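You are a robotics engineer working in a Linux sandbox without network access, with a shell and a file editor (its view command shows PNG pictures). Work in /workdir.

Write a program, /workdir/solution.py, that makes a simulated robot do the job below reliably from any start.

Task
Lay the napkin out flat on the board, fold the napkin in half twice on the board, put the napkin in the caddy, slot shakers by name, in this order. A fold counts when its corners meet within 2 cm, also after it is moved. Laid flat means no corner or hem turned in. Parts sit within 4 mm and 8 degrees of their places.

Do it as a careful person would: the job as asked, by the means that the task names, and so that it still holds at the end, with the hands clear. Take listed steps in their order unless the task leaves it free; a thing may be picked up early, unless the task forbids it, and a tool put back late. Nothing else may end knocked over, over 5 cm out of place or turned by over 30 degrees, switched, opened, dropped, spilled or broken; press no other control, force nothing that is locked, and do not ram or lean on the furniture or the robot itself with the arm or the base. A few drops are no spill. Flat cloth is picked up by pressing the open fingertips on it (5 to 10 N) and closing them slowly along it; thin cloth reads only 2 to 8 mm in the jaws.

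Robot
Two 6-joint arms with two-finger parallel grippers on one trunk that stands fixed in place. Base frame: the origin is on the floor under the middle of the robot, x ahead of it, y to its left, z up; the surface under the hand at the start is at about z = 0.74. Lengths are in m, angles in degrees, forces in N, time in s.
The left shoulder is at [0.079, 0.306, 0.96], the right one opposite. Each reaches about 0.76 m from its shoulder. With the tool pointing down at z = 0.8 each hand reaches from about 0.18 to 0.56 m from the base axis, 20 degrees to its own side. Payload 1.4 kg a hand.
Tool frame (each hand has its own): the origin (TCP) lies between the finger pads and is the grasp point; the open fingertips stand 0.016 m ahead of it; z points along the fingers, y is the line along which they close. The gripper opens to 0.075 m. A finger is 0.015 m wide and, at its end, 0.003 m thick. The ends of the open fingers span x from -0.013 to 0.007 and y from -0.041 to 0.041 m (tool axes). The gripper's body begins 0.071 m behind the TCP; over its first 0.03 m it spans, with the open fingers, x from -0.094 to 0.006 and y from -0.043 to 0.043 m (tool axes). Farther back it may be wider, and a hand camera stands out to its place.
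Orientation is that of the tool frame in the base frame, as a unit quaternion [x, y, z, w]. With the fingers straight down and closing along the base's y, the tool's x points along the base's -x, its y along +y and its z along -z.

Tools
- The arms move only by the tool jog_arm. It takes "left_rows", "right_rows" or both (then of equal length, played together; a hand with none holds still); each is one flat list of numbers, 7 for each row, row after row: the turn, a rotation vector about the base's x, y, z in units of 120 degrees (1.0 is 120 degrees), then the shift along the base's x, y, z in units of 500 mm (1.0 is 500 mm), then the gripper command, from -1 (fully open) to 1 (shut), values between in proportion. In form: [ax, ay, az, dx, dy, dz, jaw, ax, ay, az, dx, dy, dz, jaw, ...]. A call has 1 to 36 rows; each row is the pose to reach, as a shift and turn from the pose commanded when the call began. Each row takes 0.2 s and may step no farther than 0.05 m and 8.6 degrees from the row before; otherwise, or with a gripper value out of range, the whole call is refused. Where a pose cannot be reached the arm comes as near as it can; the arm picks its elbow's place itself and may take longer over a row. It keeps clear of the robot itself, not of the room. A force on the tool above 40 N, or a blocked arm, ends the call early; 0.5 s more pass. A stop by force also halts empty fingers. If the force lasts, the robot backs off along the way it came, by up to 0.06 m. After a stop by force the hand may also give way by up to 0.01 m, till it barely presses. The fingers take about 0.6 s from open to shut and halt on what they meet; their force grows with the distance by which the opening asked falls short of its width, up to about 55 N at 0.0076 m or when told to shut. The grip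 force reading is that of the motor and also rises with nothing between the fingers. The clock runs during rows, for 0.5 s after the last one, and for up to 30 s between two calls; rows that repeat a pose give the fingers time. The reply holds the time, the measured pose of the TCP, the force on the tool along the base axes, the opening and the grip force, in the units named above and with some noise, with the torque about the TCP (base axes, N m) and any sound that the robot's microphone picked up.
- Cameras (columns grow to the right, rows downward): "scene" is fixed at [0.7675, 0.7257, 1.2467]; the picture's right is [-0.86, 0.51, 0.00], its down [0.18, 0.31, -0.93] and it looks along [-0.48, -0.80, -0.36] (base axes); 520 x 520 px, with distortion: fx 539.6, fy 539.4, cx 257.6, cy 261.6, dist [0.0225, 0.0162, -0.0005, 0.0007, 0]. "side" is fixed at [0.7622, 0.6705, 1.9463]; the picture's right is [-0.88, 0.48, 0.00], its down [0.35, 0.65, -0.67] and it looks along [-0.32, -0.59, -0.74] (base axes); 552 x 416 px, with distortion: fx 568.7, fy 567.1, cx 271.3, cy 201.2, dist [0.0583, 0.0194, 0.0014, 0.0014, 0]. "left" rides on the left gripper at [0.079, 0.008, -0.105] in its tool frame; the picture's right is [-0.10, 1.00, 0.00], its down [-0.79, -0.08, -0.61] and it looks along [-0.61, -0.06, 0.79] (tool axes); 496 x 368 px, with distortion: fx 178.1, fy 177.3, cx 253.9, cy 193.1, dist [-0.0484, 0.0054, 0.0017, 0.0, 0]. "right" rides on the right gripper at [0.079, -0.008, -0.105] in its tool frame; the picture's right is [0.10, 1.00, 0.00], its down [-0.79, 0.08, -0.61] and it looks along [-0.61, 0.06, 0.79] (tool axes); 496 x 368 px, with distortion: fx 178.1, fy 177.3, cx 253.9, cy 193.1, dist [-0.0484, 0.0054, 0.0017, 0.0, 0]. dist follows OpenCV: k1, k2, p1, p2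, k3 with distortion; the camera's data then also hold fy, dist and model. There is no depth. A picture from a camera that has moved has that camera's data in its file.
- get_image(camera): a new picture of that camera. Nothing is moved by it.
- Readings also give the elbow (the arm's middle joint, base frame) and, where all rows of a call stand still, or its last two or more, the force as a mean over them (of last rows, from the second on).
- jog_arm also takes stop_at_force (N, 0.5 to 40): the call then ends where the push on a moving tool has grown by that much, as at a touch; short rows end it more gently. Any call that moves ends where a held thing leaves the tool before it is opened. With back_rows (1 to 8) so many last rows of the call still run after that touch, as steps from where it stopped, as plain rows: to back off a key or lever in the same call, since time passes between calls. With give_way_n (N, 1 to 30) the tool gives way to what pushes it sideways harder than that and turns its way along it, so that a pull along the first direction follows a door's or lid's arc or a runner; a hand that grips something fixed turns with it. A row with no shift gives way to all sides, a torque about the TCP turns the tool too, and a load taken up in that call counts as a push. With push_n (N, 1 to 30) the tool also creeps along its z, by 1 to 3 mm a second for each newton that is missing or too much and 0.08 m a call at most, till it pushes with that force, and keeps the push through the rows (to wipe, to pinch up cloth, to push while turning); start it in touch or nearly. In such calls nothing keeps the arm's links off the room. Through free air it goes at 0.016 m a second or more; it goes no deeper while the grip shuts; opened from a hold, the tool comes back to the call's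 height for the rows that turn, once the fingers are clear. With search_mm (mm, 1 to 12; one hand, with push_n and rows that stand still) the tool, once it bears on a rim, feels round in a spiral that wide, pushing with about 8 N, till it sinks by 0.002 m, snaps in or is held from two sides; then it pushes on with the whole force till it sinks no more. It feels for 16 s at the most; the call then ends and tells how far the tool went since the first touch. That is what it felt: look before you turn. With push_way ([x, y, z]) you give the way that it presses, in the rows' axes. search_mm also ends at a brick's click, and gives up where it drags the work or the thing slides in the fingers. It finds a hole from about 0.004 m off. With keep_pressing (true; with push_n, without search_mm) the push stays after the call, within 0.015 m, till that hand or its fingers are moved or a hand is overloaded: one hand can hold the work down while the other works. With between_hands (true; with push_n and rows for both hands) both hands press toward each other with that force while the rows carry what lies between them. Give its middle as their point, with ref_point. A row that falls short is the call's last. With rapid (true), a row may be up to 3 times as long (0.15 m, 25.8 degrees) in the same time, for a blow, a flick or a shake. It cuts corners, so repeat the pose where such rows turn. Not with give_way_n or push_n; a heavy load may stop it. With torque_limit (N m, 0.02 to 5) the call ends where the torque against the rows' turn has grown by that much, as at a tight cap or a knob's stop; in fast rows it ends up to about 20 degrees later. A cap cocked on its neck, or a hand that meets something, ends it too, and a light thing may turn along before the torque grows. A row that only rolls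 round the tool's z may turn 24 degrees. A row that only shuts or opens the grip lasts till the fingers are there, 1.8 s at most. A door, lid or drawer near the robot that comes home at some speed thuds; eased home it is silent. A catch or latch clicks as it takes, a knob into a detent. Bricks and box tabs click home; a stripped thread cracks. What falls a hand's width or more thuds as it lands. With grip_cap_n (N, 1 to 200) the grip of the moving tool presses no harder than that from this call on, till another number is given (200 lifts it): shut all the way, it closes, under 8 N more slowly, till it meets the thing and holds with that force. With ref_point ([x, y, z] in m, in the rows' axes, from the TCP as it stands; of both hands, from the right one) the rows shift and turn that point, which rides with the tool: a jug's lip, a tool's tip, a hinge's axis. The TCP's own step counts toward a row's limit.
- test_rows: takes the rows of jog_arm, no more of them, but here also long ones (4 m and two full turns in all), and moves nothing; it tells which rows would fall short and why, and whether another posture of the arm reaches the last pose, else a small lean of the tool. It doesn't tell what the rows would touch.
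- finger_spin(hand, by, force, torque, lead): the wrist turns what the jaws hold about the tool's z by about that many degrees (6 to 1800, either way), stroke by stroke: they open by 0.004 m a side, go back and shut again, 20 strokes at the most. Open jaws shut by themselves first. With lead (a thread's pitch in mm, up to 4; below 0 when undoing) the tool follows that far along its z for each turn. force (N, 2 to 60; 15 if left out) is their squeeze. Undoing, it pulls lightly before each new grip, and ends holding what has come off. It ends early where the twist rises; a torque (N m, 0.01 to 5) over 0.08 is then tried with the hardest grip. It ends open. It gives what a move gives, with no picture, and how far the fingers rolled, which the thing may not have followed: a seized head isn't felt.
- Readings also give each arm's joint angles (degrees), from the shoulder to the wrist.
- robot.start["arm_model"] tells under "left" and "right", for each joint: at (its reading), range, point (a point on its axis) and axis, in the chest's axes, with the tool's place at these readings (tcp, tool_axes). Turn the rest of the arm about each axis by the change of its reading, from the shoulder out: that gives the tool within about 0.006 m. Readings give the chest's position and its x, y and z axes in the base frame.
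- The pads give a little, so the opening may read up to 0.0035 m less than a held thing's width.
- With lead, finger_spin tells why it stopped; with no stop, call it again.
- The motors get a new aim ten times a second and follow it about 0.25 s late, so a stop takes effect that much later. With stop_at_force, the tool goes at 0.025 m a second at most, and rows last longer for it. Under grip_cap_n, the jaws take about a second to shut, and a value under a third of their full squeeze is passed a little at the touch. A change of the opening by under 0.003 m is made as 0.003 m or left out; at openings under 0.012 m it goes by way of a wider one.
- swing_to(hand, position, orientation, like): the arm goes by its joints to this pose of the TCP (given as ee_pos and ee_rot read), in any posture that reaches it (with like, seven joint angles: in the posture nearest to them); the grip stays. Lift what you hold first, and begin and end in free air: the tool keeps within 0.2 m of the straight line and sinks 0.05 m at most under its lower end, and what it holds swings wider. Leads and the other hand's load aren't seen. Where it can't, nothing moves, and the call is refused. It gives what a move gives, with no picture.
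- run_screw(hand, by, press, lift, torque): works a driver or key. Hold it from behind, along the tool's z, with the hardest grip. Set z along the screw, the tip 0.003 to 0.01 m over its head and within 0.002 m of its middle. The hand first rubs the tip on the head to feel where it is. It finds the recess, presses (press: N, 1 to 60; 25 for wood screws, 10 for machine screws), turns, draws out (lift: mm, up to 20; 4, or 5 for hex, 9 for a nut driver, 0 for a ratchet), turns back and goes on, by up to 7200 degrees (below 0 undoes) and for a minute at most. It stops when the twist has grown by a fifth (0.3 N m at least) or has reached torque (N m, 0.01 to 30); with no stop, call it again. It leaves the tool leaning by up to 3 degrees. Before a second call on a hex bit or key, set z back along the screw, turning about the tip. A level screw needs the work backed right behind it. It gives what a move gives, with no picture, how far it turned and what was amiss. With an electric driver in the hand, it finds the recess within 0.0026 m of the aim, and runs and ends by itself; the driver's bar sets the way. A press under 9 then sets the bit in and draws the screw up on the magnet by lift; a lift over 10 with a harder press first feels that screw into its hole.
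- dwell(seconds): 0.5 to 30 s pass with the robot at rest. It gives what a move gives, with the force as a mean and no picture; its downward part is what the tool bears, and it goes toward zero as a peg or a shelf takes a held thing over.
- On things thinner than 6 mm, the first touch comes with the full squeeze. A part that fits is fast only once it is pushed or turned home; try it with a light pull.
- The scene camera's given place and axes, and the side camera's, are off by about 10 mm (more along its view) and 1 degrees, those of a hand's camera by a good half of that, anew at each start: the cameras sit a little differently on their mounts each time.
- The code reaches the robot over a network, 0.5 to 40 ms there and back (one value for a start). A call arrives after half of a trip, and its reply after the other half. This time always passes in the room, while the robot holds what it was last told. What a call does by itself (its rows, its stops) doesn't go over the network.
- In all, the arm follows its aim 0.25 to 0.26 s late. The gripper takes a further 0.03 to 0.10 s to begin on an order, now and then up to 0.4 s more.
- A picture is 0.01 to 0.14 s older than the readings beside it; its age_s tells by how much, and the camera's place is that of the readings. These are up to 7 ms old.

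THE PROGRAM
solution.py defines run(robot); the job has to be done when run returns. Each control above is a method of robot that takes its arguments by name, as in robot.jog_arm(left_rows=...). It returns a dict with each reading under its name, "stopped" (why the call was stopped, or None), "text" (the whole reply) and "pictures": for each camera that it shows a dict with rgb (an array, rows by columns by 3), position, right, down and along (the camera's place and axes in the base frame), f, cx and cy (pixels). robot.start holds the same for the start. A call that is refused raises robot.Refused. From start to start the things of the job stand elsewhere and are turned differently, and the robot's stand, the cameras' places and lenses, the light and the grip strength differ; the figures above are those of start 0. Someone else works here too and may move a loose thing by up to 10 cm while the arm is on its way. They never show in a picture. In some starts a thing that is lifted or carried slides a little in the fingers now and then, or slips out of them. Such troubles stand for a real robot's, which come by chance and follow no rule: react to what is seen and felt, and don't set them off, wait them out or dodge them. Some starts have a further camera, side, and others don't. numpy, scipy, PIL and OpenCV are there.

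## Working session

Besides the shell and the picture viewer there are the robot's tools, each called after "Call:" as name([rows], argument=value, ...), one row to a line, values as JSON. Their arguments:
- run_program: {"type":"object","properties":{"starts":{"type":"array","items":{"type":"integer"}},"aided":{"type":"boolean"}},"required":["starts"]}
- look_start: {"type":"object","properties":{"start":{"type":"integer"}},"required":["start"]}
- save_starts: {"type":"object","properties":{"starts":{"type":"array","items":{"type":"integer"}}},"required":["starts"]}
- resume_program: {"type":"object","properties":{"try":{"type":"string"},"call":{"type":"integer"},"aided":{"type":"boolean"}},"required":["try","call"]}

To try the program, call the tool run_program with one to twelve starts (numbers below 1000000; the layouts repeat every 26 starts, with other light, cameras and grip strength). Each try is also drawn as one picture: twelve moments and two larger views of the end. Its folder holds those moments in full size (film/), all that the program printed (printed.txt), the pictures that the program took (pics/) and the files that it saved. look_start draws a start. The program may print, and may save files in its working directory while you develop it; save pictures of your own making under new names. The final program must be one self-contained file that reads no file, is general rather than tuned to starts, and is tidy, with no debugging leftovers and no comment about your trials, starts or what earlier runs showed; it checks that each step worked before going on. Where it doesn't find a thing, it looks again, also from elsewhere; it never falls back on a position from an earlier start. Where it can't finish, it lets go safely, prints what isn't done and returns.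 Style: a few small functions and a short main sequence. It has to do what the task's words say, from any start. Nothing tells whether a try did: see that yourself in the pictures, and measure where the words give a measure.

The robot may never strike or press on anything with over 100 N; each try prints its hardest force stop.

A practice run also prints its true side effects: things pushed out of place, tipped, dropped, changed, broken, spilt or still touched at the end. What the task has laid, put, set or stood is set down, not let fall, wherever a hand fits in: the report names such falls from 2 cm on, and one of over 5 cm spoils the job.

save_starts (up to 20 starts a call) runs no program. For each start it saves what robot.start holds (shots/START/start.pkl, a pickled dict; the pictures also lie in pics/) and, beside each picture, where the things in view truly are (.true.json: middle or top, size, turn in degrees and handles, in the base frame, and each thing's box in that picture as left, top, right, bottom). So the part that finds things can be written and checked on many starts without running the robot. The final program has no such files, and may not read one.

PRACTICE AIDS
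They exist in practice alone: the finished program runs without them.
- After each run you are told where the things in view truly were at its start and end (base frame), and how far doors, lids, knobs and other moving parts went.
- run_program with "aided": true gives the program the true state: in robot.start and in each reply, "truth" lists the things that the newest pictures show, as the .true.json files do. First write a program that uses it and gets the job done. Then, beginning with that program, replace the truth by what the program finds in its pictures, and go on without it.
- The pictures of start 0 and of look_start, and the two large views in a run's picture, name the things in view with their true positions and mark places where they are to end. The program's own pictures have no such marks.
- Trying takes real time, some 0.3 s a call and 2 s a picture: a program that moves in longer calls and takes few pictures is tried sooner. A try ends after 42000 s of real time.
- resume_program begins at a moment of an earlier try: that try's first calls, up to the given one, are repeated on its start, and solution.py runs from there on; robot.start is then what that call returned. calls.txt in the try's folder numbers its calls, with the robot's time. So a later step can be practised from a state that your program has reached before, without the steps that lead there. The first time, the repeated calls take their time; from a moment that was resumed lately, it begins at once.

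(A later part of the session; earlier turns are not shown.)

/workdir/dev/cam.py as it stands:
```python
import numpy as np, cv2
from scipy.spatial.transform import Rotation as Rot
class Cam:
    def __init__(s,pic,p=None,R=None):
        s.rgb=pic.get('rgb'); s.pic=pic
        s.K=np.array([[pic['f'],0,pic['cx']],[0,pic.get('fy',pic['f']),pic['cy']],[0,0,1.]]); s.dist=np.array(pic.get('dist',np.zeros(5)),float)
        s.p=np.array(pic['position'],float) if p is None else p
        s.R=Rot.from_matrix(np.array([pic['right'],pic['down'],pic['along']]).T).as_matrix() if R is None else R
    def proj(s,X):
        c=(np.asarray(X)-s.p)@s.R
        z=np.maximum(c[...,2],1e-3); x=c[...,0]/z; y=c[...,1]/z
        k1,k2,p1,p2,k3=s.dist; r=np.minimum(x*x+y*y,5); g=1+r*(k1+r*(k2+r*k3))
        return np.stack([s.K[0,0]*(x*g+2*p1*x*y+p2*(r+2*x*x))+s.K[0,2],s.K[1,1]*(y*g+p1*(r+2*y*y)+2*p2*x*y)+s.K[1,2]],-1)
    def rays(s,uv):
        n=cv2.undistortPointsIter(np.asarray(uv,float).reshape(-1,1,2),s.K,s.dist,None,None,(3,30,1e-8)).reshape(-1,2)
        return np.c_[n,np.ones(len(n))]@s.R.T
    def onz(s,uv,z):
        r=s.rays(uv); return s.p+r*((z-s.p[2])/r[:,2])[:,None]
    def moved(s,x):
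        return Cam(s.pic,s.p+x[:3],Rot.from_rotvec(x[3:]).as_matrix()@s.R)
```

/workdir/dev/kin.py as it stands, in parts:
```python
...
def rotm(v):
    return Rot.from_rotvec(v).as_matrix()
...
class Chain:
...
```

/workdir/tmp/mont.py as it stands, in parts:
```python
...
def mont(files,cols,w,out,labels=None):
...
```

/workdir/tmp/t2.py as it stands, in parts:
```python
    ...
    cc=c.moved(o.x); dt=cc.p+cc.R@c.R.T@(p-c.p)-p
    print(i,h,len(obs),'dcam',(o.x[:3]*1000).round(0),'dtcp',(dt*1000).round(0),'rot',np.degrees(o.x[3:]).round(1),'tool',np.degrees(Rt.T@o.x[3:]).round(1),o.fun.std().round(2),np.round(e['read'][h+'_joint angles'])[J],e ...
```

```bash
cd /workdir; python3 -c "
import pickle
L=pickle.load(open('runs/005_start7/log.pkl','rb'))
print(L[2]['truth'])"; ls runs/005_start7/pics | head -20
```

```text
[{'name': 'napkin', 'centre': [0.411, 0.031, 0.775], 'corners': [[0.279, 0.056, 0.778], [0.3, -0.084, 0.785], [0.547, -0.047, 0.777], [0.526, 0.146, 0.763]], 'top_z': 0.818, 'own_corners': [[0.547, -0.047, 0.777], [0.526, 0.146, 0.763], [0.293, 0.042, 0.763], [0.308, -0.086, 0.763]], 'lies_open': 0.43}, {'name': 'board', 'top': [0.409, -0.005, 0.762], 'size': [0.4, 0.38], 'yaw': -90.0}, {'name': 'caddy', 'top': [0.353, -0.37, 0.746], 'size': [0.246, 0.243], 'yaw': -90.0}, {'name': 'cheese shaker', 'centre': [0.482, 0.283, 0.788], 'size': [0.036, 0.036, 0.076], 'yaw': 172.0, 'tilt': 0, 'foot_top_z': [0.75, 0.826]}, {'name': 'chili shaker', 'centre': [0.281, 0.364, 0.788], 'size': [0.036, 0.036, 0.076], 'yaw': -1.0, 'tilt': 0, 'foot_top_z': [0.75, 0.826]}, {'name': 'basil shaker', 'centre': [0.501, 0.37, 0.788], 'size': [0.036, 0.036, 0.076], 'yaw': 93.0, 'tilt': 0, 'foot_top_z': [0.75, 0.826]}, {'name': 'garlic shaker', 'centre': [0.351, 0.264, 0.788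], 'size': [0.036, 0.036, 0.076], 'yaw': 51.0, 'tilt': 0, 'foot_top_z': [0.75, 0.826]}, {'name': 'fennel shaker', 'centre': [0.422, 0.32, 0.788], 'size': [0.036, 0.036, 0.076], 'yaw': 15.0, 'tilt': 0, 'foot_top_z': [0.75, 0.826]}, {'name': 'board', 'centre': [0.409, -0.005, 0.751], 'size': [0.4, 0.38, 0.022], 'yaw': -90.0, 'tilt': 0, 'foot_top_z': [0.74, 0.762]}, {'name': 'caddy', 'centre': [0.389, -0.37, 0.755], 'size': [0.26, 0.33, 0.03], 'yaw': -90.0, 'tilt': 0, 'foot_top_z': [0.74, 0.77]}]
000_left.json
000_left.png
000_right.json
000_right.png
000_scene.json
000_scene.png
000_side.json
000_side.png
004_left.json
004_left.png
006_left.json
006_left.png
008_left.json
008_left.png
011_left.json
011_left.png
013_left.json
013_left.png
016_left.json
016_left.png
```

```bash
cd /workdir; cat > tmp/t3.py <<'E'
import sys; sys.path.insert(0,'dev'); sys.path.insert(0,'tmp')
from cam import *; from mont import mont
import pickle, itertools
L=pickle.load(open('runs/005_start16/log.pkl','rb'))
S=np.array(list(itertools.product([-.5,.5],repeat=3)))
ims=[]
for i in [2,20,35,39]:
    e=L[i]; c=Cam(e['pic']); im=cv2.resize(c.rgb[...,::-1],None,fx=2,fy=2,interpolation=cv2.INTER_CUBIC)
    for t in e['truth']:
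        if 'centre' in t and t['name'] in('board','caddy','shaker stand'):
            X=np.array(t['centre'])+(S*t['size'])@Rot.from_euler('z',t['yaw'],degrees=True).as_matrix().T
            for a in range(8):
                for b in range(a):
                    if np.abs(S[a]-S[b]).sum()==1:
                        for u in c.proj(np.linspace(X[a],X[b],25)): cv2.circle(im,(int(u[0]*2+.5),int(u[1]*2+.5)),1,(0,255,0),-1)
    ims.append(im)
mont(ims,2,900,'tmp/m.png')
E
python3 tmp/t3.py
```

```text
(no output)
```

View /workdir/tmp/m.png

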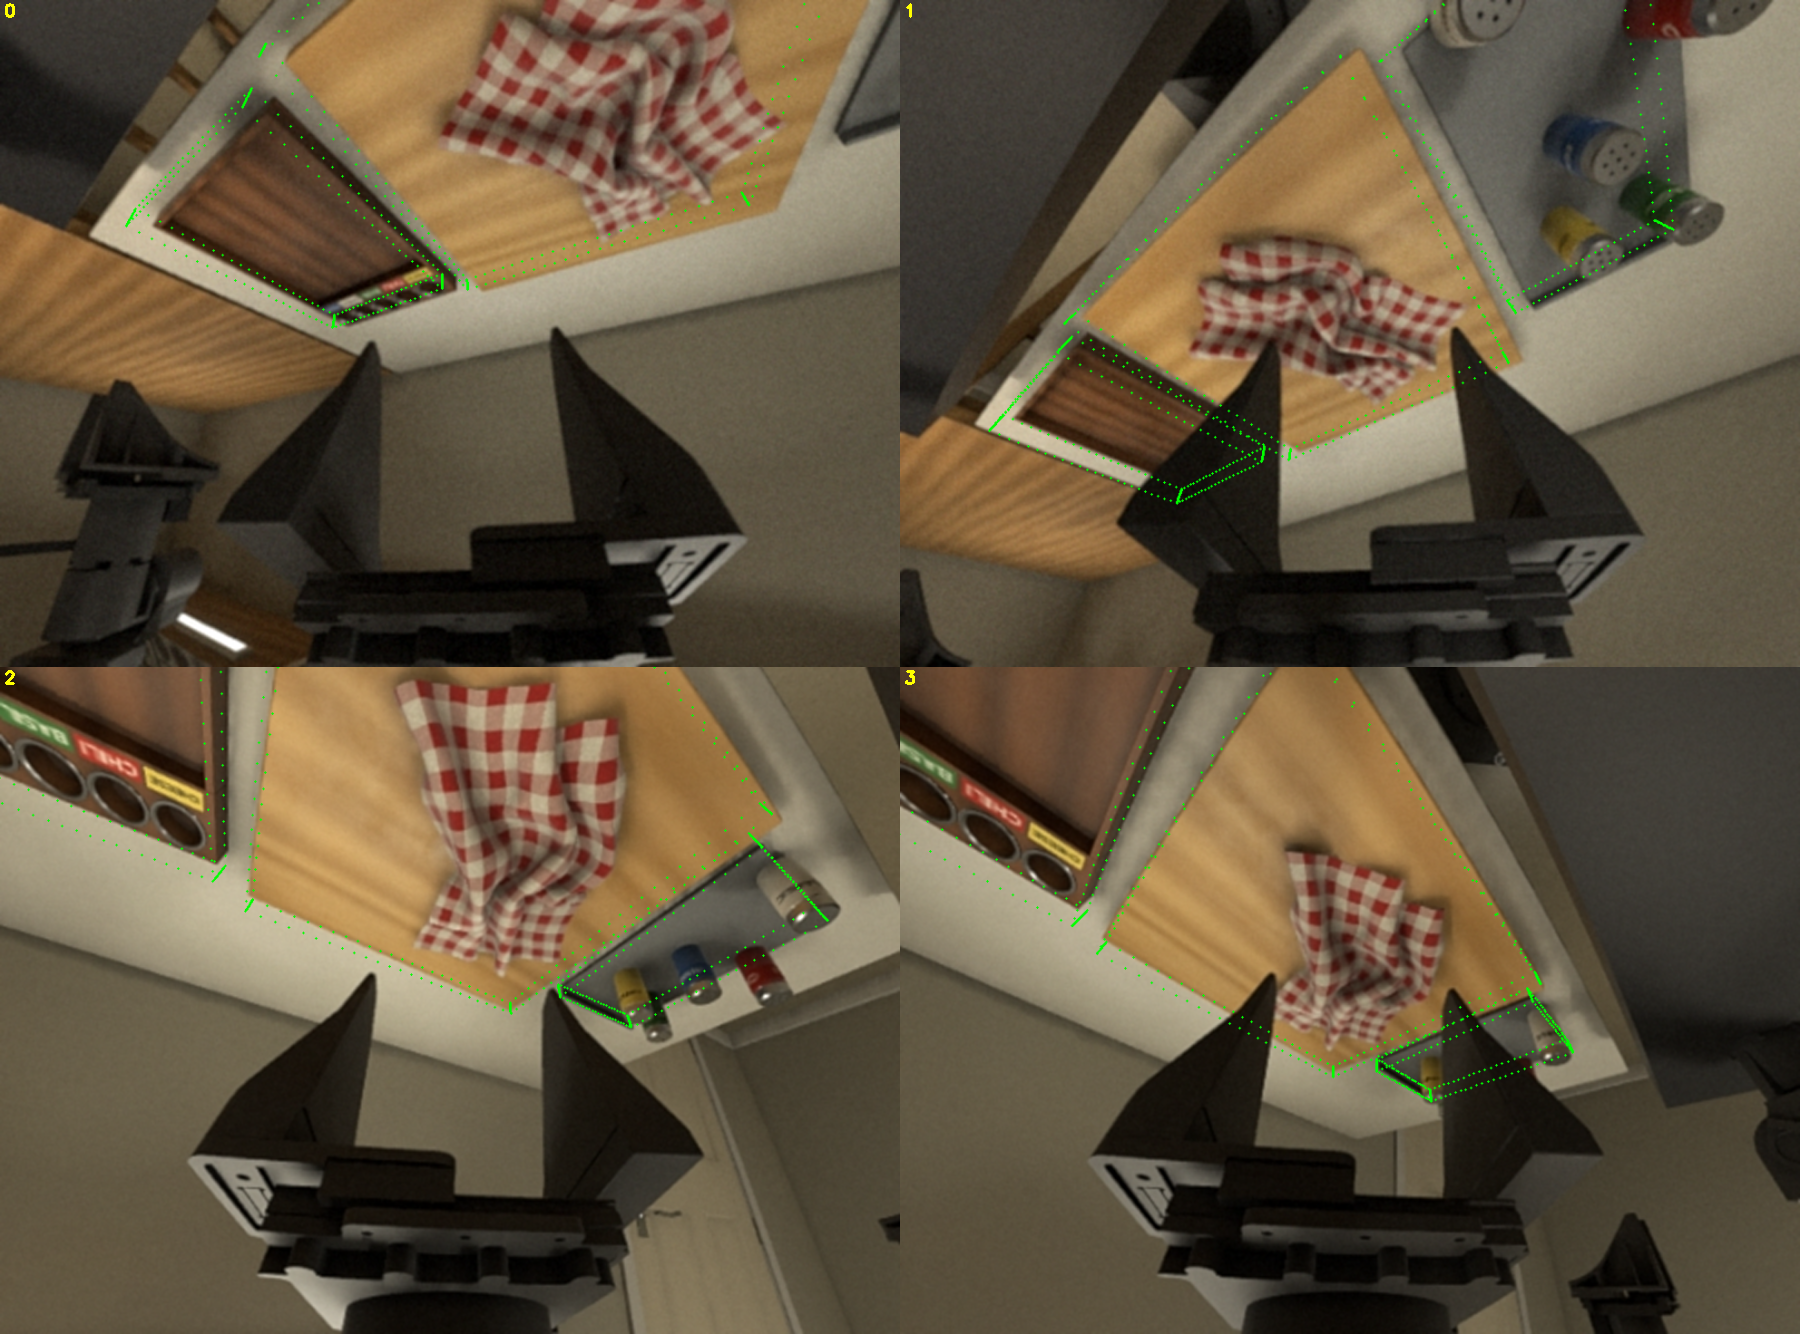

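```bash
cd /workdir; cat > dev/edg.py <<'E'
import numpy as np, cv2
from cam import *
from scipy.optimize import least_squares
from scipy.ndimage import map_coordinates, gaussian_filter1d
def sample(im,uv):
    return cv2.remap(im,uv[...,0].astype(np.float32),uv[...,1].astype(np.float32),cv2.INTER_LINEAR,borderMode=cv2.BORDER_CONSTANT)
def outline(c,ctr,size,yaw,n=40):
    "silhouette points of a box and their directions"
    Rz=Rot.from_euler('z',yaw,degrees=True).as_matrix(); X=[];N=[]
    for k in range(4):
        nrm=Rz[:,k%2]*(1 if k<2 else -1); al=Rz[:,1-k%2]
        mid=ctr+nrm*size[k%2]/2
        z=-size[2]/2 if (c.p-mid)@nrm>0 else size[2]/2
        X.append(mid+np.linspace(-.47,.47,n)[:,None]*size[1-k%2]*al+[0,0,z]); N.append(np.tile(np.r_[nrm,al],(n,1)))
    return np.vstack(X),np.vstack(N)
def grip_mask(shape):
    m=np.zeros(shape[:2],np.uint8)
    cv2.fillPoly(m,[np.array([[195,160],[218,160],[222,255],[290,255],[290,160],[320,160],[400,255],[370,368],[140,368],[105,275]])],1)
    return m
def find_edges(c,X,N,kind,rng):
    im=cv2.GaussianBlur(c.rgb.astype(np.float32),(0,0),0.7)
    u=c.proj(X); t=c.proj(X+1e-3*N[:,3:])-u; t/=np.linalg.norm(t,axis=1)[:,None]+1e-9
    n=np.c_[-t[:,1],t[:,0]]; n*=np.sign(((c.proj(X+1e-3*N[:,:3])-u)*n).sum(1))[:,None]
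    s=np.arange(-rng-4,rng+4.1,0.5)
    uv=u[:,None]+s[None,:,None]*n[:,None]
    P=sum(sample(im,uv+k*t[:,None]) for k in(-1,0,1))/3
    bad=sample(1-grip_mask(im.shape).astype(np.float32),uv)<0.99
    lg=np.log(P+4); a=lg[...,0]-lg[...,1]; b=lg[...,1]-lg[...,2]
    if kind=='board':
        ins=(b>0.42)&(a>0.15)&(a<0.5)&(P[...,0]>60); F=P[...,1]+P[...,0]-2.4*P[...,2]
    else:
        ins=(a>0.25)&(P[...,0]<150); F=-P[...,1]
    out=(np.abs(a)<0.2)&(np.abs(b)<0.35)&(P[...,1]>45)
    g=-gaussian_filter1d(F,1.5,axis=1,order=1)
    ok=np.roll(ins&~bad,5,1)&np.roll(out&~bad,-5,1); ok[:,:8]=0; ok[:,-8:]=0
    g2=np.where(ok,g,-1e3); k=g2.argmax(1); i=np.arange(len(k)); k=np.clip(k,1,len(s)-2)
    good=(g2[i,k]>2)&(g[i,k]>=g[i,k-1])&(g[i,k]>=g[i,k+1])&(((X-c.p)@c.R[:,2])>0.03)
    d=0.5*(g[i,k-1]-g[i,k+1])/(g[i,k-1]-2*g[i,k]+g[i,k+1]-1e-9)
    e=u+(s[k]+0.5*d)[:,None]*n
    return X[good],e[good],n[good]
def fit(c0,boxes):
    x=np.zeros(6)
    for rng,sc in((22,3),(10,1.5),(4,.5),(3,.4)):
        c=c0.moved(x); obs=[find_edges(c,*outline(c,*b[1:]),b[0],rng) for b in boxes]
        X,e,n=[np.vstack(o) for o in zip(*obs)]
        f=lambda x:np.r_[((c0.moved(x).proj(X)-e)*n).sum(1),x[:3]/0.02,x[3:]/0.1]
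        o=least_squares(f,x,loss='cauchy',f_scale=sc,x_scale=[.01]*3+[.03]*3); x=o.x
    return x,o,(X,e,n),[len(k[0]) for k in obs]
def boxes_of(truth):
    return [(t['name'],np.array(t['centre']),np.array(t['size']),t['yaw']) for t in truth if 'centre' in t and t['name'] in('board','caddy')]
E
cat > tmp/t4.py <<'E'
import sys; sys.path.insert(0,'dev')
from edg import *; from kin import J
import pickle
np.set_printoptions(suppress=True,linewidth=200)
L=pickle.load(open(sys.argv[1],'rb')); B=boxes_of(L[2]['truth']); out=[]
for i,e in enumerate(L):
    c=Cam(e['pic']); x,o,ob,ns=fit(c,B)
    h=e['cam']; Rt=Rot.from_quat(e['read'][h+'_ee_rot']).as_matrix(); p=np.array(e['read'][h+'_ee_pos'])
    cc=c.moved(x); dt=cc.p+cc.R@c.R.T@(p-c.p)-p
    sd=np.sqrt(np.diag(np.linalg.inv(o.jac.T@o.jac)))*0.4
    out.append(dict(h=h,ob=ob,pic={k:v for k,v in e['pic'].items() if k!='rgb'},read=e['read'],x=x))
    if i%31<16: print(i,h[0],ns,'dtcp',(dt*1000).round(0),'rot',np.degrees(x[3:]).round(1),'tool',np.degrees(Rt.T@x[3:]).round(1),np.median(np.abs(o.fun)).round(2),(sd[:3].max()*1000).round(1),np.round(e['read'][h+'_joint angles'])[J],e['tag'] or '')
pickle.dump(out,open(sys.argv[1].replace('log','obs'),'wb'))
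E
python3 tmp/t4.py runs/005_start7/log.pkl; python3 tmp/t4.py runs/005_start16/log.pkl >/dev/null
```

```text
0 l [95, 32] dtcp [1. 8. 3.] rot [ 2.5  0.1 -2.9] tool [-0.3  1.6  3.5] 0.14 1.7 [ 59.  19.  78.  74. 102. -14.] 
1 l [127, 48] dtcp [ 6. 12.  7.] rot [ 1.9  0.6 -3.4] tool [1.4 1.3 3.4] 0.07 1.3 [ 52. -20. 127.  54.  90. -37.] 
2 l [112, 122] dtcp [-2. 14. -0.] rot [ 3.2 -0.5 -3.3] tool [-1.1  0.9  4.4] 0.1 0.9 [ 62.  20.  72.  64. 107.  35.] 
3 l [69, 55] dtcp [-9.  9.  7.] rot [ 1.6  0.4 -2.9] tool [-0.6  0.7  3.2] 0.1 1.9 [ 32. -17. 128.  54.  94.  21.] 
4 l [79, 21] dtcp [6. 5. 1.] rot [ 1.8 -0.  -2.7] tool [-0.5  1.6  2.8] 0.08 1.4 [ 62.  31.  78.  72.  93. -15.] 
5 l [75, 53] dtcp [-1.  8.  6.] rot [ 1.   0.6 -3.1] tool [-0.8  0.   3.2] 0.15 0.6 [ 48.  25.  91.  71. 102.  36.] 
6 l [82, 51] dtcp [-0.  9.  6.] rot [ 1.1  0.6 -2.9] tool [-0.8  0.   3. ] 0.11 0.4 [ 48.  24.  92.  72. 103.  37.] rep
7 l [76, 56] dtcp [-1.  8.  5.] rot [ 1.1  0.6 -3.1] tool [-0.9  0.   3.3] 0.16 0.5 [ 48.  25.  91.  72. 102.  37.] rep
8 l [80, 61] dtcp [-2.  8.  6.] rot [ 1.1  0.7 -3.1] tool [-0.8  0.1  3.3] 0.14 0.5 [ 48.  24.  91.  72. 102.  37.] rep
9 l [84, 40] dtcp [-2. 13.  1.] rot [ 1.9 -0.2 -3. ] tool [0.2 1.2 3.4] 0.04 2.8 [ 27.   2. 132.  13.  81.  -3.] 
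10 l [84, 32] dtcp [ 5. 13.  1.] rot [ 2.1 -0.5 -3.2] tool [0.2 1.6 3.5] 0.06 1.1 [ 58.   5. 102.  49.  88. -10.] 
11 l [45, 64] dtcp [ 3. 10.  3.] rot [-0.2  0.2 -3.1] tool [0.1 0.7 3. ] 0.05 8.9 [ 31.  12. 111.  58.  79.  12.] 
12 l [93, 24] dtcp [3. 9. 4.] rot [ 2.7  0.2 -3.1] tool [-0.9  1.6  3.6] 0.18 1.6 [ 69.  27.  88.  62. 104.  11.] 
13 l [59, 0] dtcp [7. 9. 7.] rot [ 0.6  0.6 -3. ] tool [-0.3  1.2  2.8] 0.04 4.0 [47. 25. 98. 63. 83.  5.] 
14 l [75, 123] dtcp [ 7. 18.  4.] rot [ 1.4  0.1 -3. ] tool [-0.3  1.7  2.8] 0.13 1.2 [49. 35. 54. 76. 78.  9.] 
15 l [73, 124] dtcp [ 7. 18.  3.] rot [ 1.3  0.1 -2.9] tool [-0.3  1.6  2.8] 0.12 1.2 [49. 34. 54. 75. 78. 10.] rep
31 r [98, 7] dtcp [-0. -4.  3.] rot [-0.3 -0.4  0.8] tool [ 0.3 -0.1 -0.9] 0.06 1.1 [ 57.   5. 118.  45. 100.   0.] 
32 r [85, 0] dtcp [ 7. -8.  0.] rot [ 0.3 -0.   1.1] tool [-0.6 -0.4 -0.9] 0.09 2.0 [ 19.  23.  86.  45.  80. -38.] 
33 r [112, 0] dtcp [ 5. -9.  5.] rot [ 0.3 -0.4  0.8] tool [-0.1 -0.5 -0.8] 0.09 1.6 [ 32. -19. 116.  55.  79. -39.] 
34 r [107, 0] dtcp [ 3. -2.  3.] rot [ 0.  -0.1  0.9] tool [ 0.1 -0.2 -0.9] 0.05 0.7 [ 65.  15. 103.  58. 101. -16.] 
35 r [100, 18] dtcp [-1. -4.  2.] rot [-0.3 -0.5  1.1] tool [ 0.1 -0.3 -1.2] 0.05 0.9 [41. 18. 79. 66. 94. 17.] 
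36 r [111, 10] dtcp [-0. -4.  3.] rot [-0.2 -0.5  0.7] tool [ 0.4 -0.3 -0.8] 0.06 0.9 [ 46.   1. 106.  61.  92.   7.] 
37 r [116, 8] dtcp [-2. -3.  3.] rot [-0.3 -0.6  1. ] tool [ 0.4 -0.3 -1.1] 0.05 0.9 [ 47.   1. 106.  60.  91.   6.] rep
38 r [111, 9] dtcp [-1. -4.  3.] rot [-0.2 -0.6  0.8] tool [ 0.3 -0.4 -0.9] 0.06 0.9 [ 46.  -0. 107.  60.  91.   5.] rep
39 r [115, 8] dtcp [-1. -4.  3.] rot [-0.2 -0.6  0.8] tool [ 0.3 -0.3 -0.9] 0.06 0.8 [ 47.   1. 105.  60.  92.   6.] rep
40 r [75, 0] dtcp [ 3. -5. -1.] rot [ 0.3 -0.7  0.7] tool [ 0.1 -0.7 -0.8] 0.05 1.3 [50. 53. 55. 80. 74. 33.] 
41 r [72, 0] dtcp [ 0. -3. -1.] rot [-0.1 -0.8  1. ] tool [ 0.4 -0.3 -1.2] 0.04 2.1 [48. 46. 39. 83. 79.  9.] 
42 r [106, 48] dtcp [-1. -5.  3.] rot [-0.1 -0.8  0.9] tool [ 0.2 -0.5 -1.1] 0.08 0.6 [ 24.  -4. 110.  61.  80.  -1.] 
43 r [108, 30] dtcp [ -4.  -9. -16.] rot [ 1.  -4.   0.6] tool [ 1.4 -3.2 -2.1] 0.2 1.0 [ 28.  -2. 129.  32.  71. -11.] 
44 r [104, 19] dtcp [ 1. -5.  2.] rot [ 0.1 -0.9  0.8] tool [ 0.4 -0.6 -1. ] 0.08 1.3 [ 41.  -3. 118.  53.  84.  -7.] 
45 r [87, 0] dtcp [ 3. -1.  2.] rot [ 0.  -0.6  1. ] tool [ 0.1 -0.2 -1.2] 0.04 1.3 [ 41.  18.  82.  57.  78. -41.] 
46 r [87, 0] dtcp [ 3. -2.  2.] rot [ 0.1 -0.6  1.1] tool [ 0.1 -0.2 -1.2] 0.06 1.4 [ 40.  20.  81.  58.  78. -42.] rep
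```

```bash
cd /workdir; cat > tmp/t5.py <<'E'
import sys; sys.path.insert(0,'dev')
from edg import *; from kin import *
import pickle
np.set_printoptions(suppress=True,linewidth=200,precision=2)
O=pickle.load(open(sys.argv[1],'rb')); d0=pickle.load(open('shots/0/start.pkl','rb'))
ch={h:Chain(d0,h) for h in('left','right')}
for o in O:
    h=o['h']; o['q']=np.radians(o['read'][h+'_joint angles'])[J]; o['p'],o['R'],P,A=ch[h].fk(o['q'],True); o['c']=Cam(o['pic'])
    o['cp']=o['R'].T@(o['c'].p-o['p']); o['cR']=o['R'].T@o['c'].R
    ms=[(1.2,(P[1]+P[2])/2,1),(1.0,(P[2]+P[3])/2,2),(0.4,P[4],3),(0.4,P[5],4),(0.6,P[5]+0.07*o['R'][:,2],5)]
    o['tau']=np.array([sum(np.cross(c-P[j],[0,0,-9.8*m])@A[j] for m,c,k in ms if k>=j) for j in range(6)])
    o['board']=np.abs(o['ob'][0][:,1])<0.22
def camof(o,x):
    dq=x[:6]+x[12:18]*o['tau']+x[24:30]*(o['q']-[0.7,0.2,1.7,1.1,1.57,0])
    p,R=ch[o['h']].fk(o['q']+dq)
    p=p+x[18:21]; Rb=rotm(x[21:24]); b=ch[o['h']].pt[0]; p=Rb@(p-b)+b; R=Rb@R
    return Cam(o['pic'],p+R@(o['cp']+x[6:9]),R@rotm(x[9:12])@o['cR'])
for h in('left','right'):
  for name,use in [('joint+mount',range(12)),('+flex',range(18)),('+base',list(range(12))+list(range(18,24))),('+flex+base',range(24)),('+gain',range(30))]:
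    use=list(use); Os=[o for o in O if o['h']==h]
    def full(y):
        x=np.zeros(30); x[use]=y[:len(use)]; return x
    pri=np.r_[[.05]*6,[.005]*3,[.02]*3,[.02]*6,[.01]*3,[.02]*3,[.02]*6][use]
    def f(y):
        x=full(y); r=[]
        for o in Os:
            X,e,n=[k[::3] for k in o['ob']]; X=X.copy(); m=o['board'][::3]
            X[m]=(X[m]-[0.41,0,0])@rotm([0,0,y[-1]]).T+[0.41+y[-3],y[-2],0]
            r.append(((camof(o,x).proj(X)-e)*n).sum(1))
        return np.r_[np.concatenate(r),0.3*y[:-3]/pri,0.3*y[-3:]/[.0003,.0003,.005]]
    s=least_squares(f,np.zeros(len(use)+3),x_scale=0.01,loss='soft_l1',f_scale=1.); s=least_squares(f,s.x,x_scale=0.01,loss='cauchy',f_scale=.5); x=full(s.x)
    print(h,name,'med',np.median(np.abs(s.fun)).round(3),'dq',np.degrees(x[:6]),'mount',x[6:9]*1000,np.degrees(x[9:12]),'flex',np.degrees(x[12:18]),'base',x[18:21]*1000,np.degrees(x[21:24]),'gain',x[24:30]*100,'byaw',np.degrees(s.x[-1]).round(2))
E
python3 tmp/t5.py runs/005_start7/obs.pkl;python3 tmp/t5.py runs/005_start16/obs.pkl
```

```text
left joint+mount med 0.552 dq [-1.01  1.23 -0.56  1.86 -0.07 -2.98] mount [  5.5    2.6  -11.94] [ 0.25 -0.65  0.48] flex [0. 0. 0. 0. 0. 0.] base [0. 0. 0.] [0. 0. 0.] gain [0. 0. 0. 0. 0. 0.] byaw 0.76
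left +flex med 0.473 dq [-1.02 -1.53 -0.19  0.98 -0.1  -3.16] mount [ 3.03  1.68 -5.56] [ 0.03 -0.35  0.32] flex [0.   0.1  0.28 0.47 0.71 0.  ] base [0. 0. 0.] [0. 0. 0.] gain [0. 0. 0. 0. 0. 0.] byaw 0.86
left +base med 0.334 dq [-0.05  0.66 -0.57  2.57 -0.28 -2.76] mount [  3.06   5.92 -14.71] [ 0.42 -0.46  0.43] flex [0. 0. 0. 0. 0. 0.] base [  6.59   2.65 -16.49] [-0.28 -1.39  0.01] gain [0. 0. 0. 0. 0. 0.] byaw 0.02
left +flex+base med 0.327 dq [-0.12  0.06 -0.27  1.81 -0.38 -2.68] mount [  1.97   6.33 -10.09] [ 0.36 -0.33  0.63] flex [ 0.    0.04  0.06  0.35  0.39 -0.  ] base [ 5.9   2.8  -9.87] [-0.1  -1.28  0.02] gain [0. 0. 0. 0. 0. 0.] byaw -0.02
left +gain med 0.284 dq [-0.06  0.58 -1.5   1.44 -0.51 -2.77] mount [ 1.61  5.28 -8.4 ] [ 0.24 -0.33  0.46] flex [ 0.   -0.09  0.38  0.66 -8.92 -0.  ] base [ 6.76  3.59 -6.86] [ 0.05 -1.17  0.01] gain [ -0.73   3.16   1.11   1.17 -12.55   0.08] byaw -0.02
right joint+mount med 0.297 dq [-0.12  0.48 -0.49 -0.07 -0.35 -1.02] mount [ 3.1  -2.01 -3.83] [ 0.41 -0.25 -0.  ] flex [0. 0. 0. 0. 0. 0.] base [0. 0. 0.] [0. 0. 0.] gain [0. 0. 0. 0. 0. 0.] byaw -0.01
right +flex med 0.272 dq [-0.04  0.78 -0.3   0.11 -0.32 -1.18] mount [ 3.49 -1.51 -4.6 ] [ 0.43 -0.35  0.18] flex [ 0.   -0.01 -0.06 -0.14  0.22  0.  ] base [0. 0. 0.] [0. 0. 0.] gain [0. 0. 0. 0. 0. 0.] byaw 0.04
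right +base med 0.265 dq [-0.05  0.29  0.05 -0.38 -0.51 -0.84] mount [ 3.84 -2.88 -5.58] [ 0.36 -0.38  0.04] flex [0. 0. 0. 0. 0. 0.] base [ 1.02  0.78 -0.97] [-0.35 -0.31 -0.01] gain [0. 0. 0. 0. 0. 0.] byaw -0.09
right +flex+base med 0.248 dq [-0.09 -0.14  0.55 -0.17 -0.47 -0.87] mount [ 3.63 -3.04 -6.62] [ 0.33 -0.39  0.03] flex [-0.    0.01 -0.08 -0.06 -0.01  0.  ] base [ 1.76  1.78 -3.15] [-0.35 -0.24 -0.01] gain [0. 0. 0. 0. 0. 0.] byaw -0.11
right +gain med 0.253 dq [-0.1  -1.5  -0.04  0.38 -0.51 -0.96] mount [  2.43  -3.11 -10.47] [ 0.28 -0.17  0.13] flex [ 0.    0.16 -0.03 -0.16  0.67  0.  ] base [ 2.56  2.2  -9.66] [-0.44 -0.22 -0.02] gain [-0.03 -0.72  0.87  0.64  1.45 -0.5 ] byaw -0.14
left joint+mount med 0.582 dq [-0.51  0.45  0.04 -1.9  -2.23 -1.66] mount [ 9.68 -1.08  2.08] [ 0.06 -0.25 -0.32] flex [0. 0. 0. 0. 0. 0.] base [0. 0. 0.] [0. 0. 0.] gain [0. 0. 0. 0. 0. 0.] byaw -0.5
left +flex med 0.441 dq [-0.57 -3.96  3.09 -2.52 -1.99 -1.52] mount [ 5.76 -1.45  9.28] [ 0.29  0.15 -0.49] flex [ 0.    0.19 -0.09  0.54  1.33 -0.  ] base [0. 0. 0.] [0. 0. 0.] gain [0. 0. 0. 0. 0. 0.] byaw -0.07
left +base med 0.351 dq [-0.72  0.33 -0.36 -1.65 -2.03 -1.7 ] mount [5.64 1.83 2.12] [ 0.68  0.19 -0.56] flex [0. 0. 0. 0. 0. 0.] base [-10.83   2.89  -8.53] [-0.04 -1.1   0.11] gain [0. 0. 0. 0. 0. 0.] byaw -0.12
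left +flex+base med 0.328 dq [-0.72 -0.7   0.56 -2.13 -2.09 -1.85] mount [4.71 0.54 6.38] [ 0.55  0.29 -0.69] flex [ 0.    0.05 -0.02  0.37  0.66 -0.  ] base [-9.75  3.48 -4.51] [-0.08 -0.97  0.11] gain [0. 0. 0. 0. 0. 0.] byaw -0.14
left +gain med 0.311 dq [-0.57 -7.81  3.2  -1.4  -2.24 -1.54] mount [2.83 1.05 4.02] [ 0.55  0.4  -0.59] flex [  0.     1.23  -0.88   0.86 -11.26  -0.  ] base [-12.36   6.72 -10.2 ] [ 0.17 -1.15  0.09] gain [ -1.32 -13.5    2.     1.9  -15.     0.33] byaw -0.14
right joint+mount med 0.401 dq [ 0.76  0.95 -0.98 -0.14  1.46 -0.69] mount [ 0.64  0.97 -4.34] [ 0.15 -0.03 -0.73] flex [0. 0. 0. 0. 0. 0.] base [0. 0. 0.] [0. 0. 0.] gain [0. 0. 0. 0. 0. 0.] byaw 0.22
right +flex med 0.389 dq [ 0.81  0.79 -0.49 -0.16  1.49 -0.82] mount [ 0.43  1.24 -4.88] [ 0.13  0.   -0.61] flex [-0.    0.01 -0.05 -0.11 -0.01  0.  ] base [0. 0. 0.] [0. 0. 0.] gain [0. 0. 0. 0. 0. 0.] byaw 0.29
right +base med 0.341 dq [ 0.33  1.13 -0.06 -0.86  1.21 -0.9 ] mount [-0.08  0.66 -5.78] [ 0.05 -0.02 -0.35] flex [0. 0. 0. 0. 0. 0.] base [-0.94  2.25 -3.42] [-0.11 -1.15  0.05] gain [0. 0. 0. 0. 0. 0.] byaw -0.16
right +flex+base med 0.315 dq [ 0.3  -0.36  1.62 -0.78  1.24 -0.94] mount [-1.02  0.47 -8.56] [ 0.04  0.04 -0.27] flex [ 0.    0.05 -0.18 -0.   -0.21  0.  ] base [ 1.2   3.98 -8.17] [-0.31 -1.    0.05] gain [0. 0. 0. 0. 0. 0.] byaw -0.22
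right +gain med 0.34 dq [ 0.33 -0.15  2.15 -0.9   1.3  -1.11] mount [ -0.71   0.29 -12.36] [-0.03  0.09 -0.15] flex [ 0.    0.02 -0.29 -0.15 -2.29 -0.  ] base [  1.22   4.72 -10.93] [-0.37 -0.87  0.05] gain [ 0.11 -0.15 -0.28 -0.11 -1.79 -0.57] byaw -0.17
```

```bash
cd /workdir; cat > tmp/t6.py <<'E'
import sys; sys.path.insert(0,'dev'); sys.path.insert(0,'tmp')
from cam import *; from mont import mont
import pickle
ims=[]
for r in(7,16):
  L=pickle.load(open(f'runs/005_start{r}/log.pkl','rb'))
  for h in('left','right'):
    E=[e for e in L if e['cam']==h]
    st=np.array([e['pic']['rgb'] for e in E]).astype(float)
    im=np.percentile(st,85,axis=0).astype(np.uint8)
    e=E[0]; c=Cam(e['pic']); Rt=Rot.from_quat(e['read'][h+'_ee_rot']).as_matrix(); p=np.array(e['read'][h+'_ee_pos'])
    k=5; im=cv2.resize(im[150:270,160:350,::-1],None,fx=k,fy=k,interpolation=cv2.INTER_CUBIC)
    for x in(-.013,0,.007):
        for y in(-.041,-.0375,0,.0375,.041):
            u=(c.proj(p+Rt@[x,y,.016])-[160,150]+.5)*k; cv2.circle(im,(int(u[0]),int(u[1])),2,(0,255,0),-1)
    ims.append(im)
mont(ims,2,800,'tmp/m.png')
E
python3 tmp/t6.py
```

```text
(no output)
```

View /workdir/tmp/m.png

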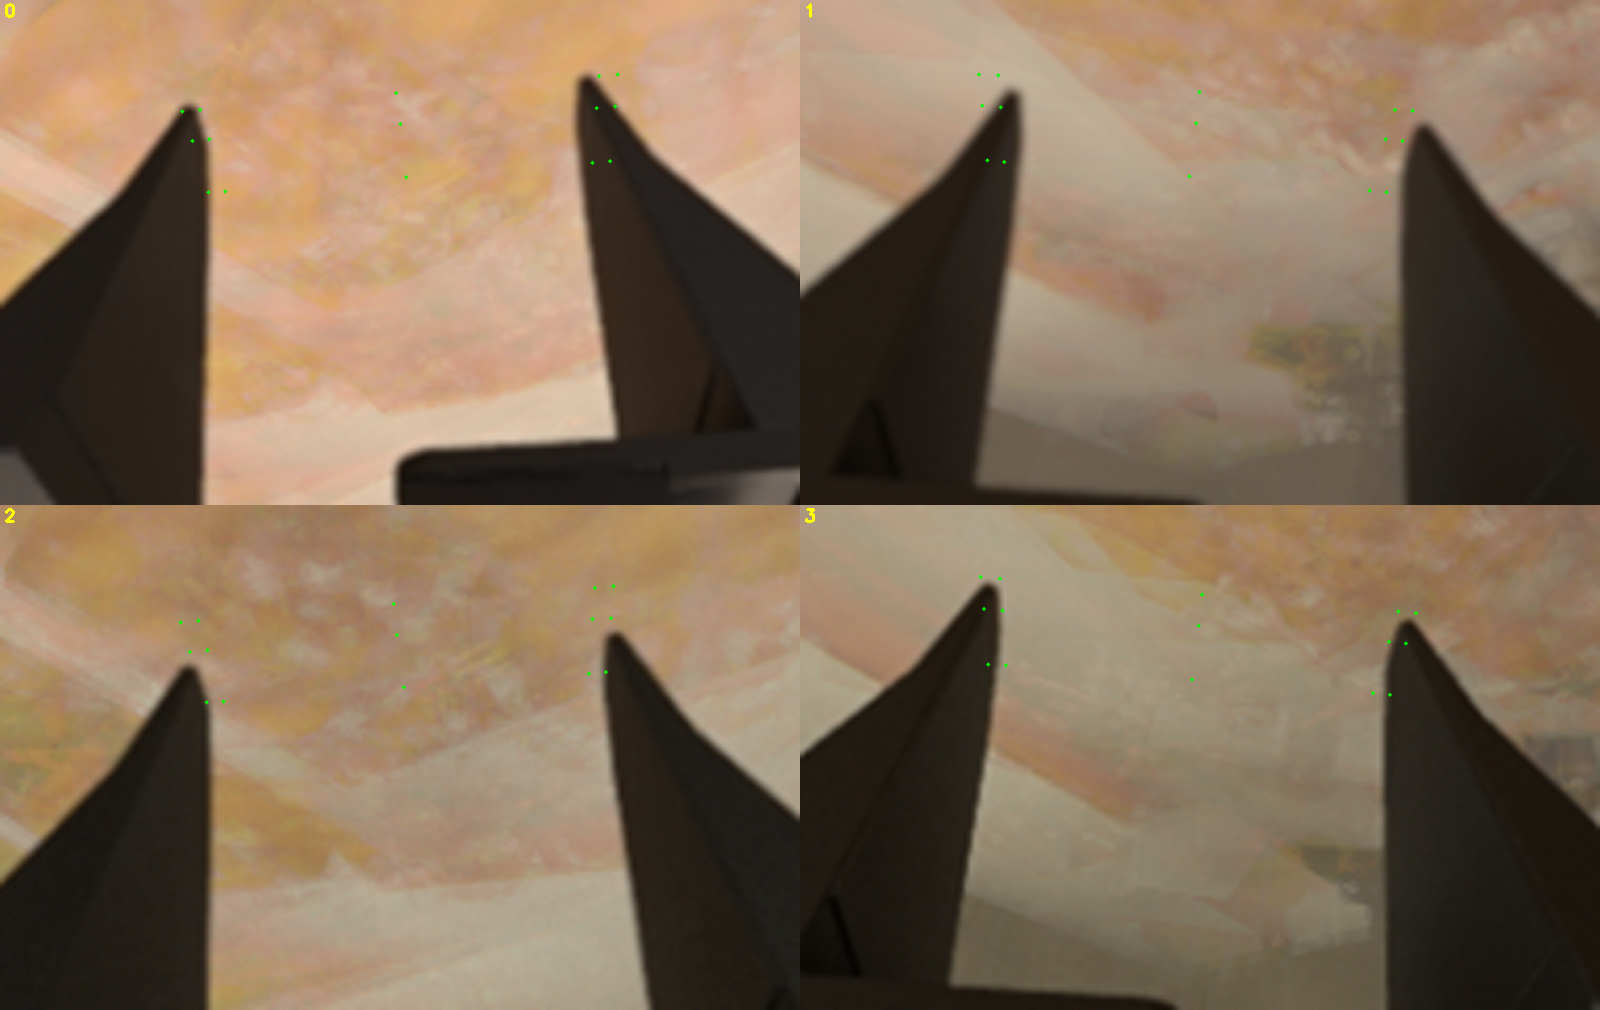

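```bash
cd /workdir; cat > tmp/t7.py <<'E'
import sys; sys.path.insert(0,'dev'); sys.path.insert(0,'tmp')
from cam import *
import pickle
np.set_printoptions(suppress=True,linewidth=200,precision=1)
def apex(gray,u):
    x0,y0=int(u[0])-22,int(u[1])-22
    w=cv2.resize(cv2.GaussianBlur(gray,(0,0),0.6)[y0:y0+56,x0:x0+44],None,fx=4,fy=4,interpolation=cv2.INTER_CUBIC)
    dark=np.percentile(w,8); th=(dark+np.percentile(w[:100],50))/2
    for _ in range(2):
        n,lab,st,_c=cv2.connectedComponentsWithStats((w<th).astype(np.uint8))
        k=np.bincount(lab[-1],minlength=n); k[0]=0; m=lab==k.argmax()
        ys,xs=np.nonzero(m); top=ys.min(); 
        if top<16: return None
        x=xs[ys<top+8].mean()
        bg=np.median(w[top-14:top-8,max(0,int(x)-12):int(x)+12]); th=(dark+bg)/2
    if bg<dark+35: return None
    return np.array([x0+(x+.5)/4-.5,y0+top/4-.5])
if __name__=='__main__':
  for h in('left','right'):
    out=[]
    for s in range(26):
        d=pickle.load(open(f'shots/{s}/start.pkl','rb')); c=Cam(d['pictures'][h])
        Rt=Rot.from_quat(d[h+'_ee_rot']).as_matrix(); p=np.array(d[h+'_ee_pos'])
        g=c.rgb.astype(np.float32).max(2); r=[]
        for y in(-.039,.039):
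            u=c.proj(p+Rt@[.004,y,.016]); a=apex(g,u)
            if a is not None:
                ray=Rt.T@c.rays(a)[0]; o=Rt.T@(c.p-p); r.append(o+ray*(0.016-o[2])/ray[2])
        if len(r)==2: out.append(np.r_[r[0][:2],r[1][:2]]*1000)
    out=np.array(out); print(h,len(out),out.mean(0),out.std(0),(out[:,3]-out[:,1]).std(), Rt.T@(c.p-p)*1000)
E
python3 tmp/t7.py
```

```text
left 15 [  9.  -42.8   6.7  40.2] [6.5 7.1 5.5 5.4] 8.811065096508148 [  79.3    8.7 -104.5]
right 14 [  2.4 -41.6   3.   39. ] [4.2 5.9 4.9 7.6] 8.740066211650023 [  78.4   -7.3 -105.5]
```

```bash
cd /workdir; cat > tmp/t8.py <<'E'
import sys; sys.path.insert(0,'dev'); sys.path.insert(0,'tmp')
from edg import *; from mont import mont
import pickle,json
np.set_printoptions(suppress=True,linewidth=200,precision=2)
for cam in('right','scene'):
  R=[]
  for s in range(26):
    d=pickle.load(open(f'shots/{s}/start.pkl','rb')); c=Cam(d['pictures'][cam])
    T=json.load(open(f'shots/{s}/pics/000_scene.true.json'))['things']
    B=np.array([t['top'] for t in T if t['name']=='board' and 'top' in t][0]); C=np.array([t['top'] for t in T if t['name']=='caddy' and 'top' in t][0])
    def col(P):
        u=c.proj(P); ok=(u>2).all(1)&(u[:,0]<490)&(u[:,1]<(170 if cam!='scene' else 500))
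        if not ok.any(): return np.full(3,np.nan)
        v=sample(c.rgb.astype(np.float32),u[ok][None])[0]; v=np.median(v,0); l=np.log(v+4); return np.array([v[1],l[0]-l[1],l[1]-l[2]])
    g=np.linspace(-1,1,9)
    R.append(np.r_[col(B+np.c_[g*.15,g*0-.17,g*0]),col(C+np.c_[g*.08,g*.08,g*0]),col(C+(np.c_[g*.1,g*0-.18,g*0-0.006] if cam!='scene' else np.c_[g*0+.36,g*.2+.2,g*0]))])
  R=np.array(R); print(cam,'board caddy table (G,a,b)'); 
  for q in(0,10,50,90,100): print(np.nanpercentile(R,q,axis=0))
mont([f'shots/{s}/pics/000_right.png' for s in range(0,24)],6,320,'tmp/m.png')
E
python3 tmp/t8.py
```

```text
right board caddy table (G,a,b)
[45.95  0.09  0.15 57.72  0.23  0.25 24.94 -0.07  0.08]
[115.27   0.21   0.36  62.72   0.32   0.27  84.23   0.05   0.1 ]
[130.77   0.26   0.44  70.49   0.36   0.32 164.11   0.08   0.14]
[155.05   0.29   0.48  83.77   0.41   0.39 185.39   0.37   0.44]
[180.51   0.36   0.49 100.64   0.45   0.43 242.41   0.6    0.77]
scene board caddy table (G,a,b)
[ 48.53   0.2    0.45  50.93   0.28   0.24 102.69   0.03   0.1 ]
[101.63   0.25   0.48  54.2    0.35   0.31 133.64   0.04   0.12]
[124.66   0.29   0.52  69.61   0.39   0.38 150.09   0.07   0.13]
[140.62   0.33   0.55  78.14   0.44   0.47 176.05   0.11   0.17]
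[161.64   0.53   0.56  81.06   0.46   0.48 195.44   0.13   0.19]
```

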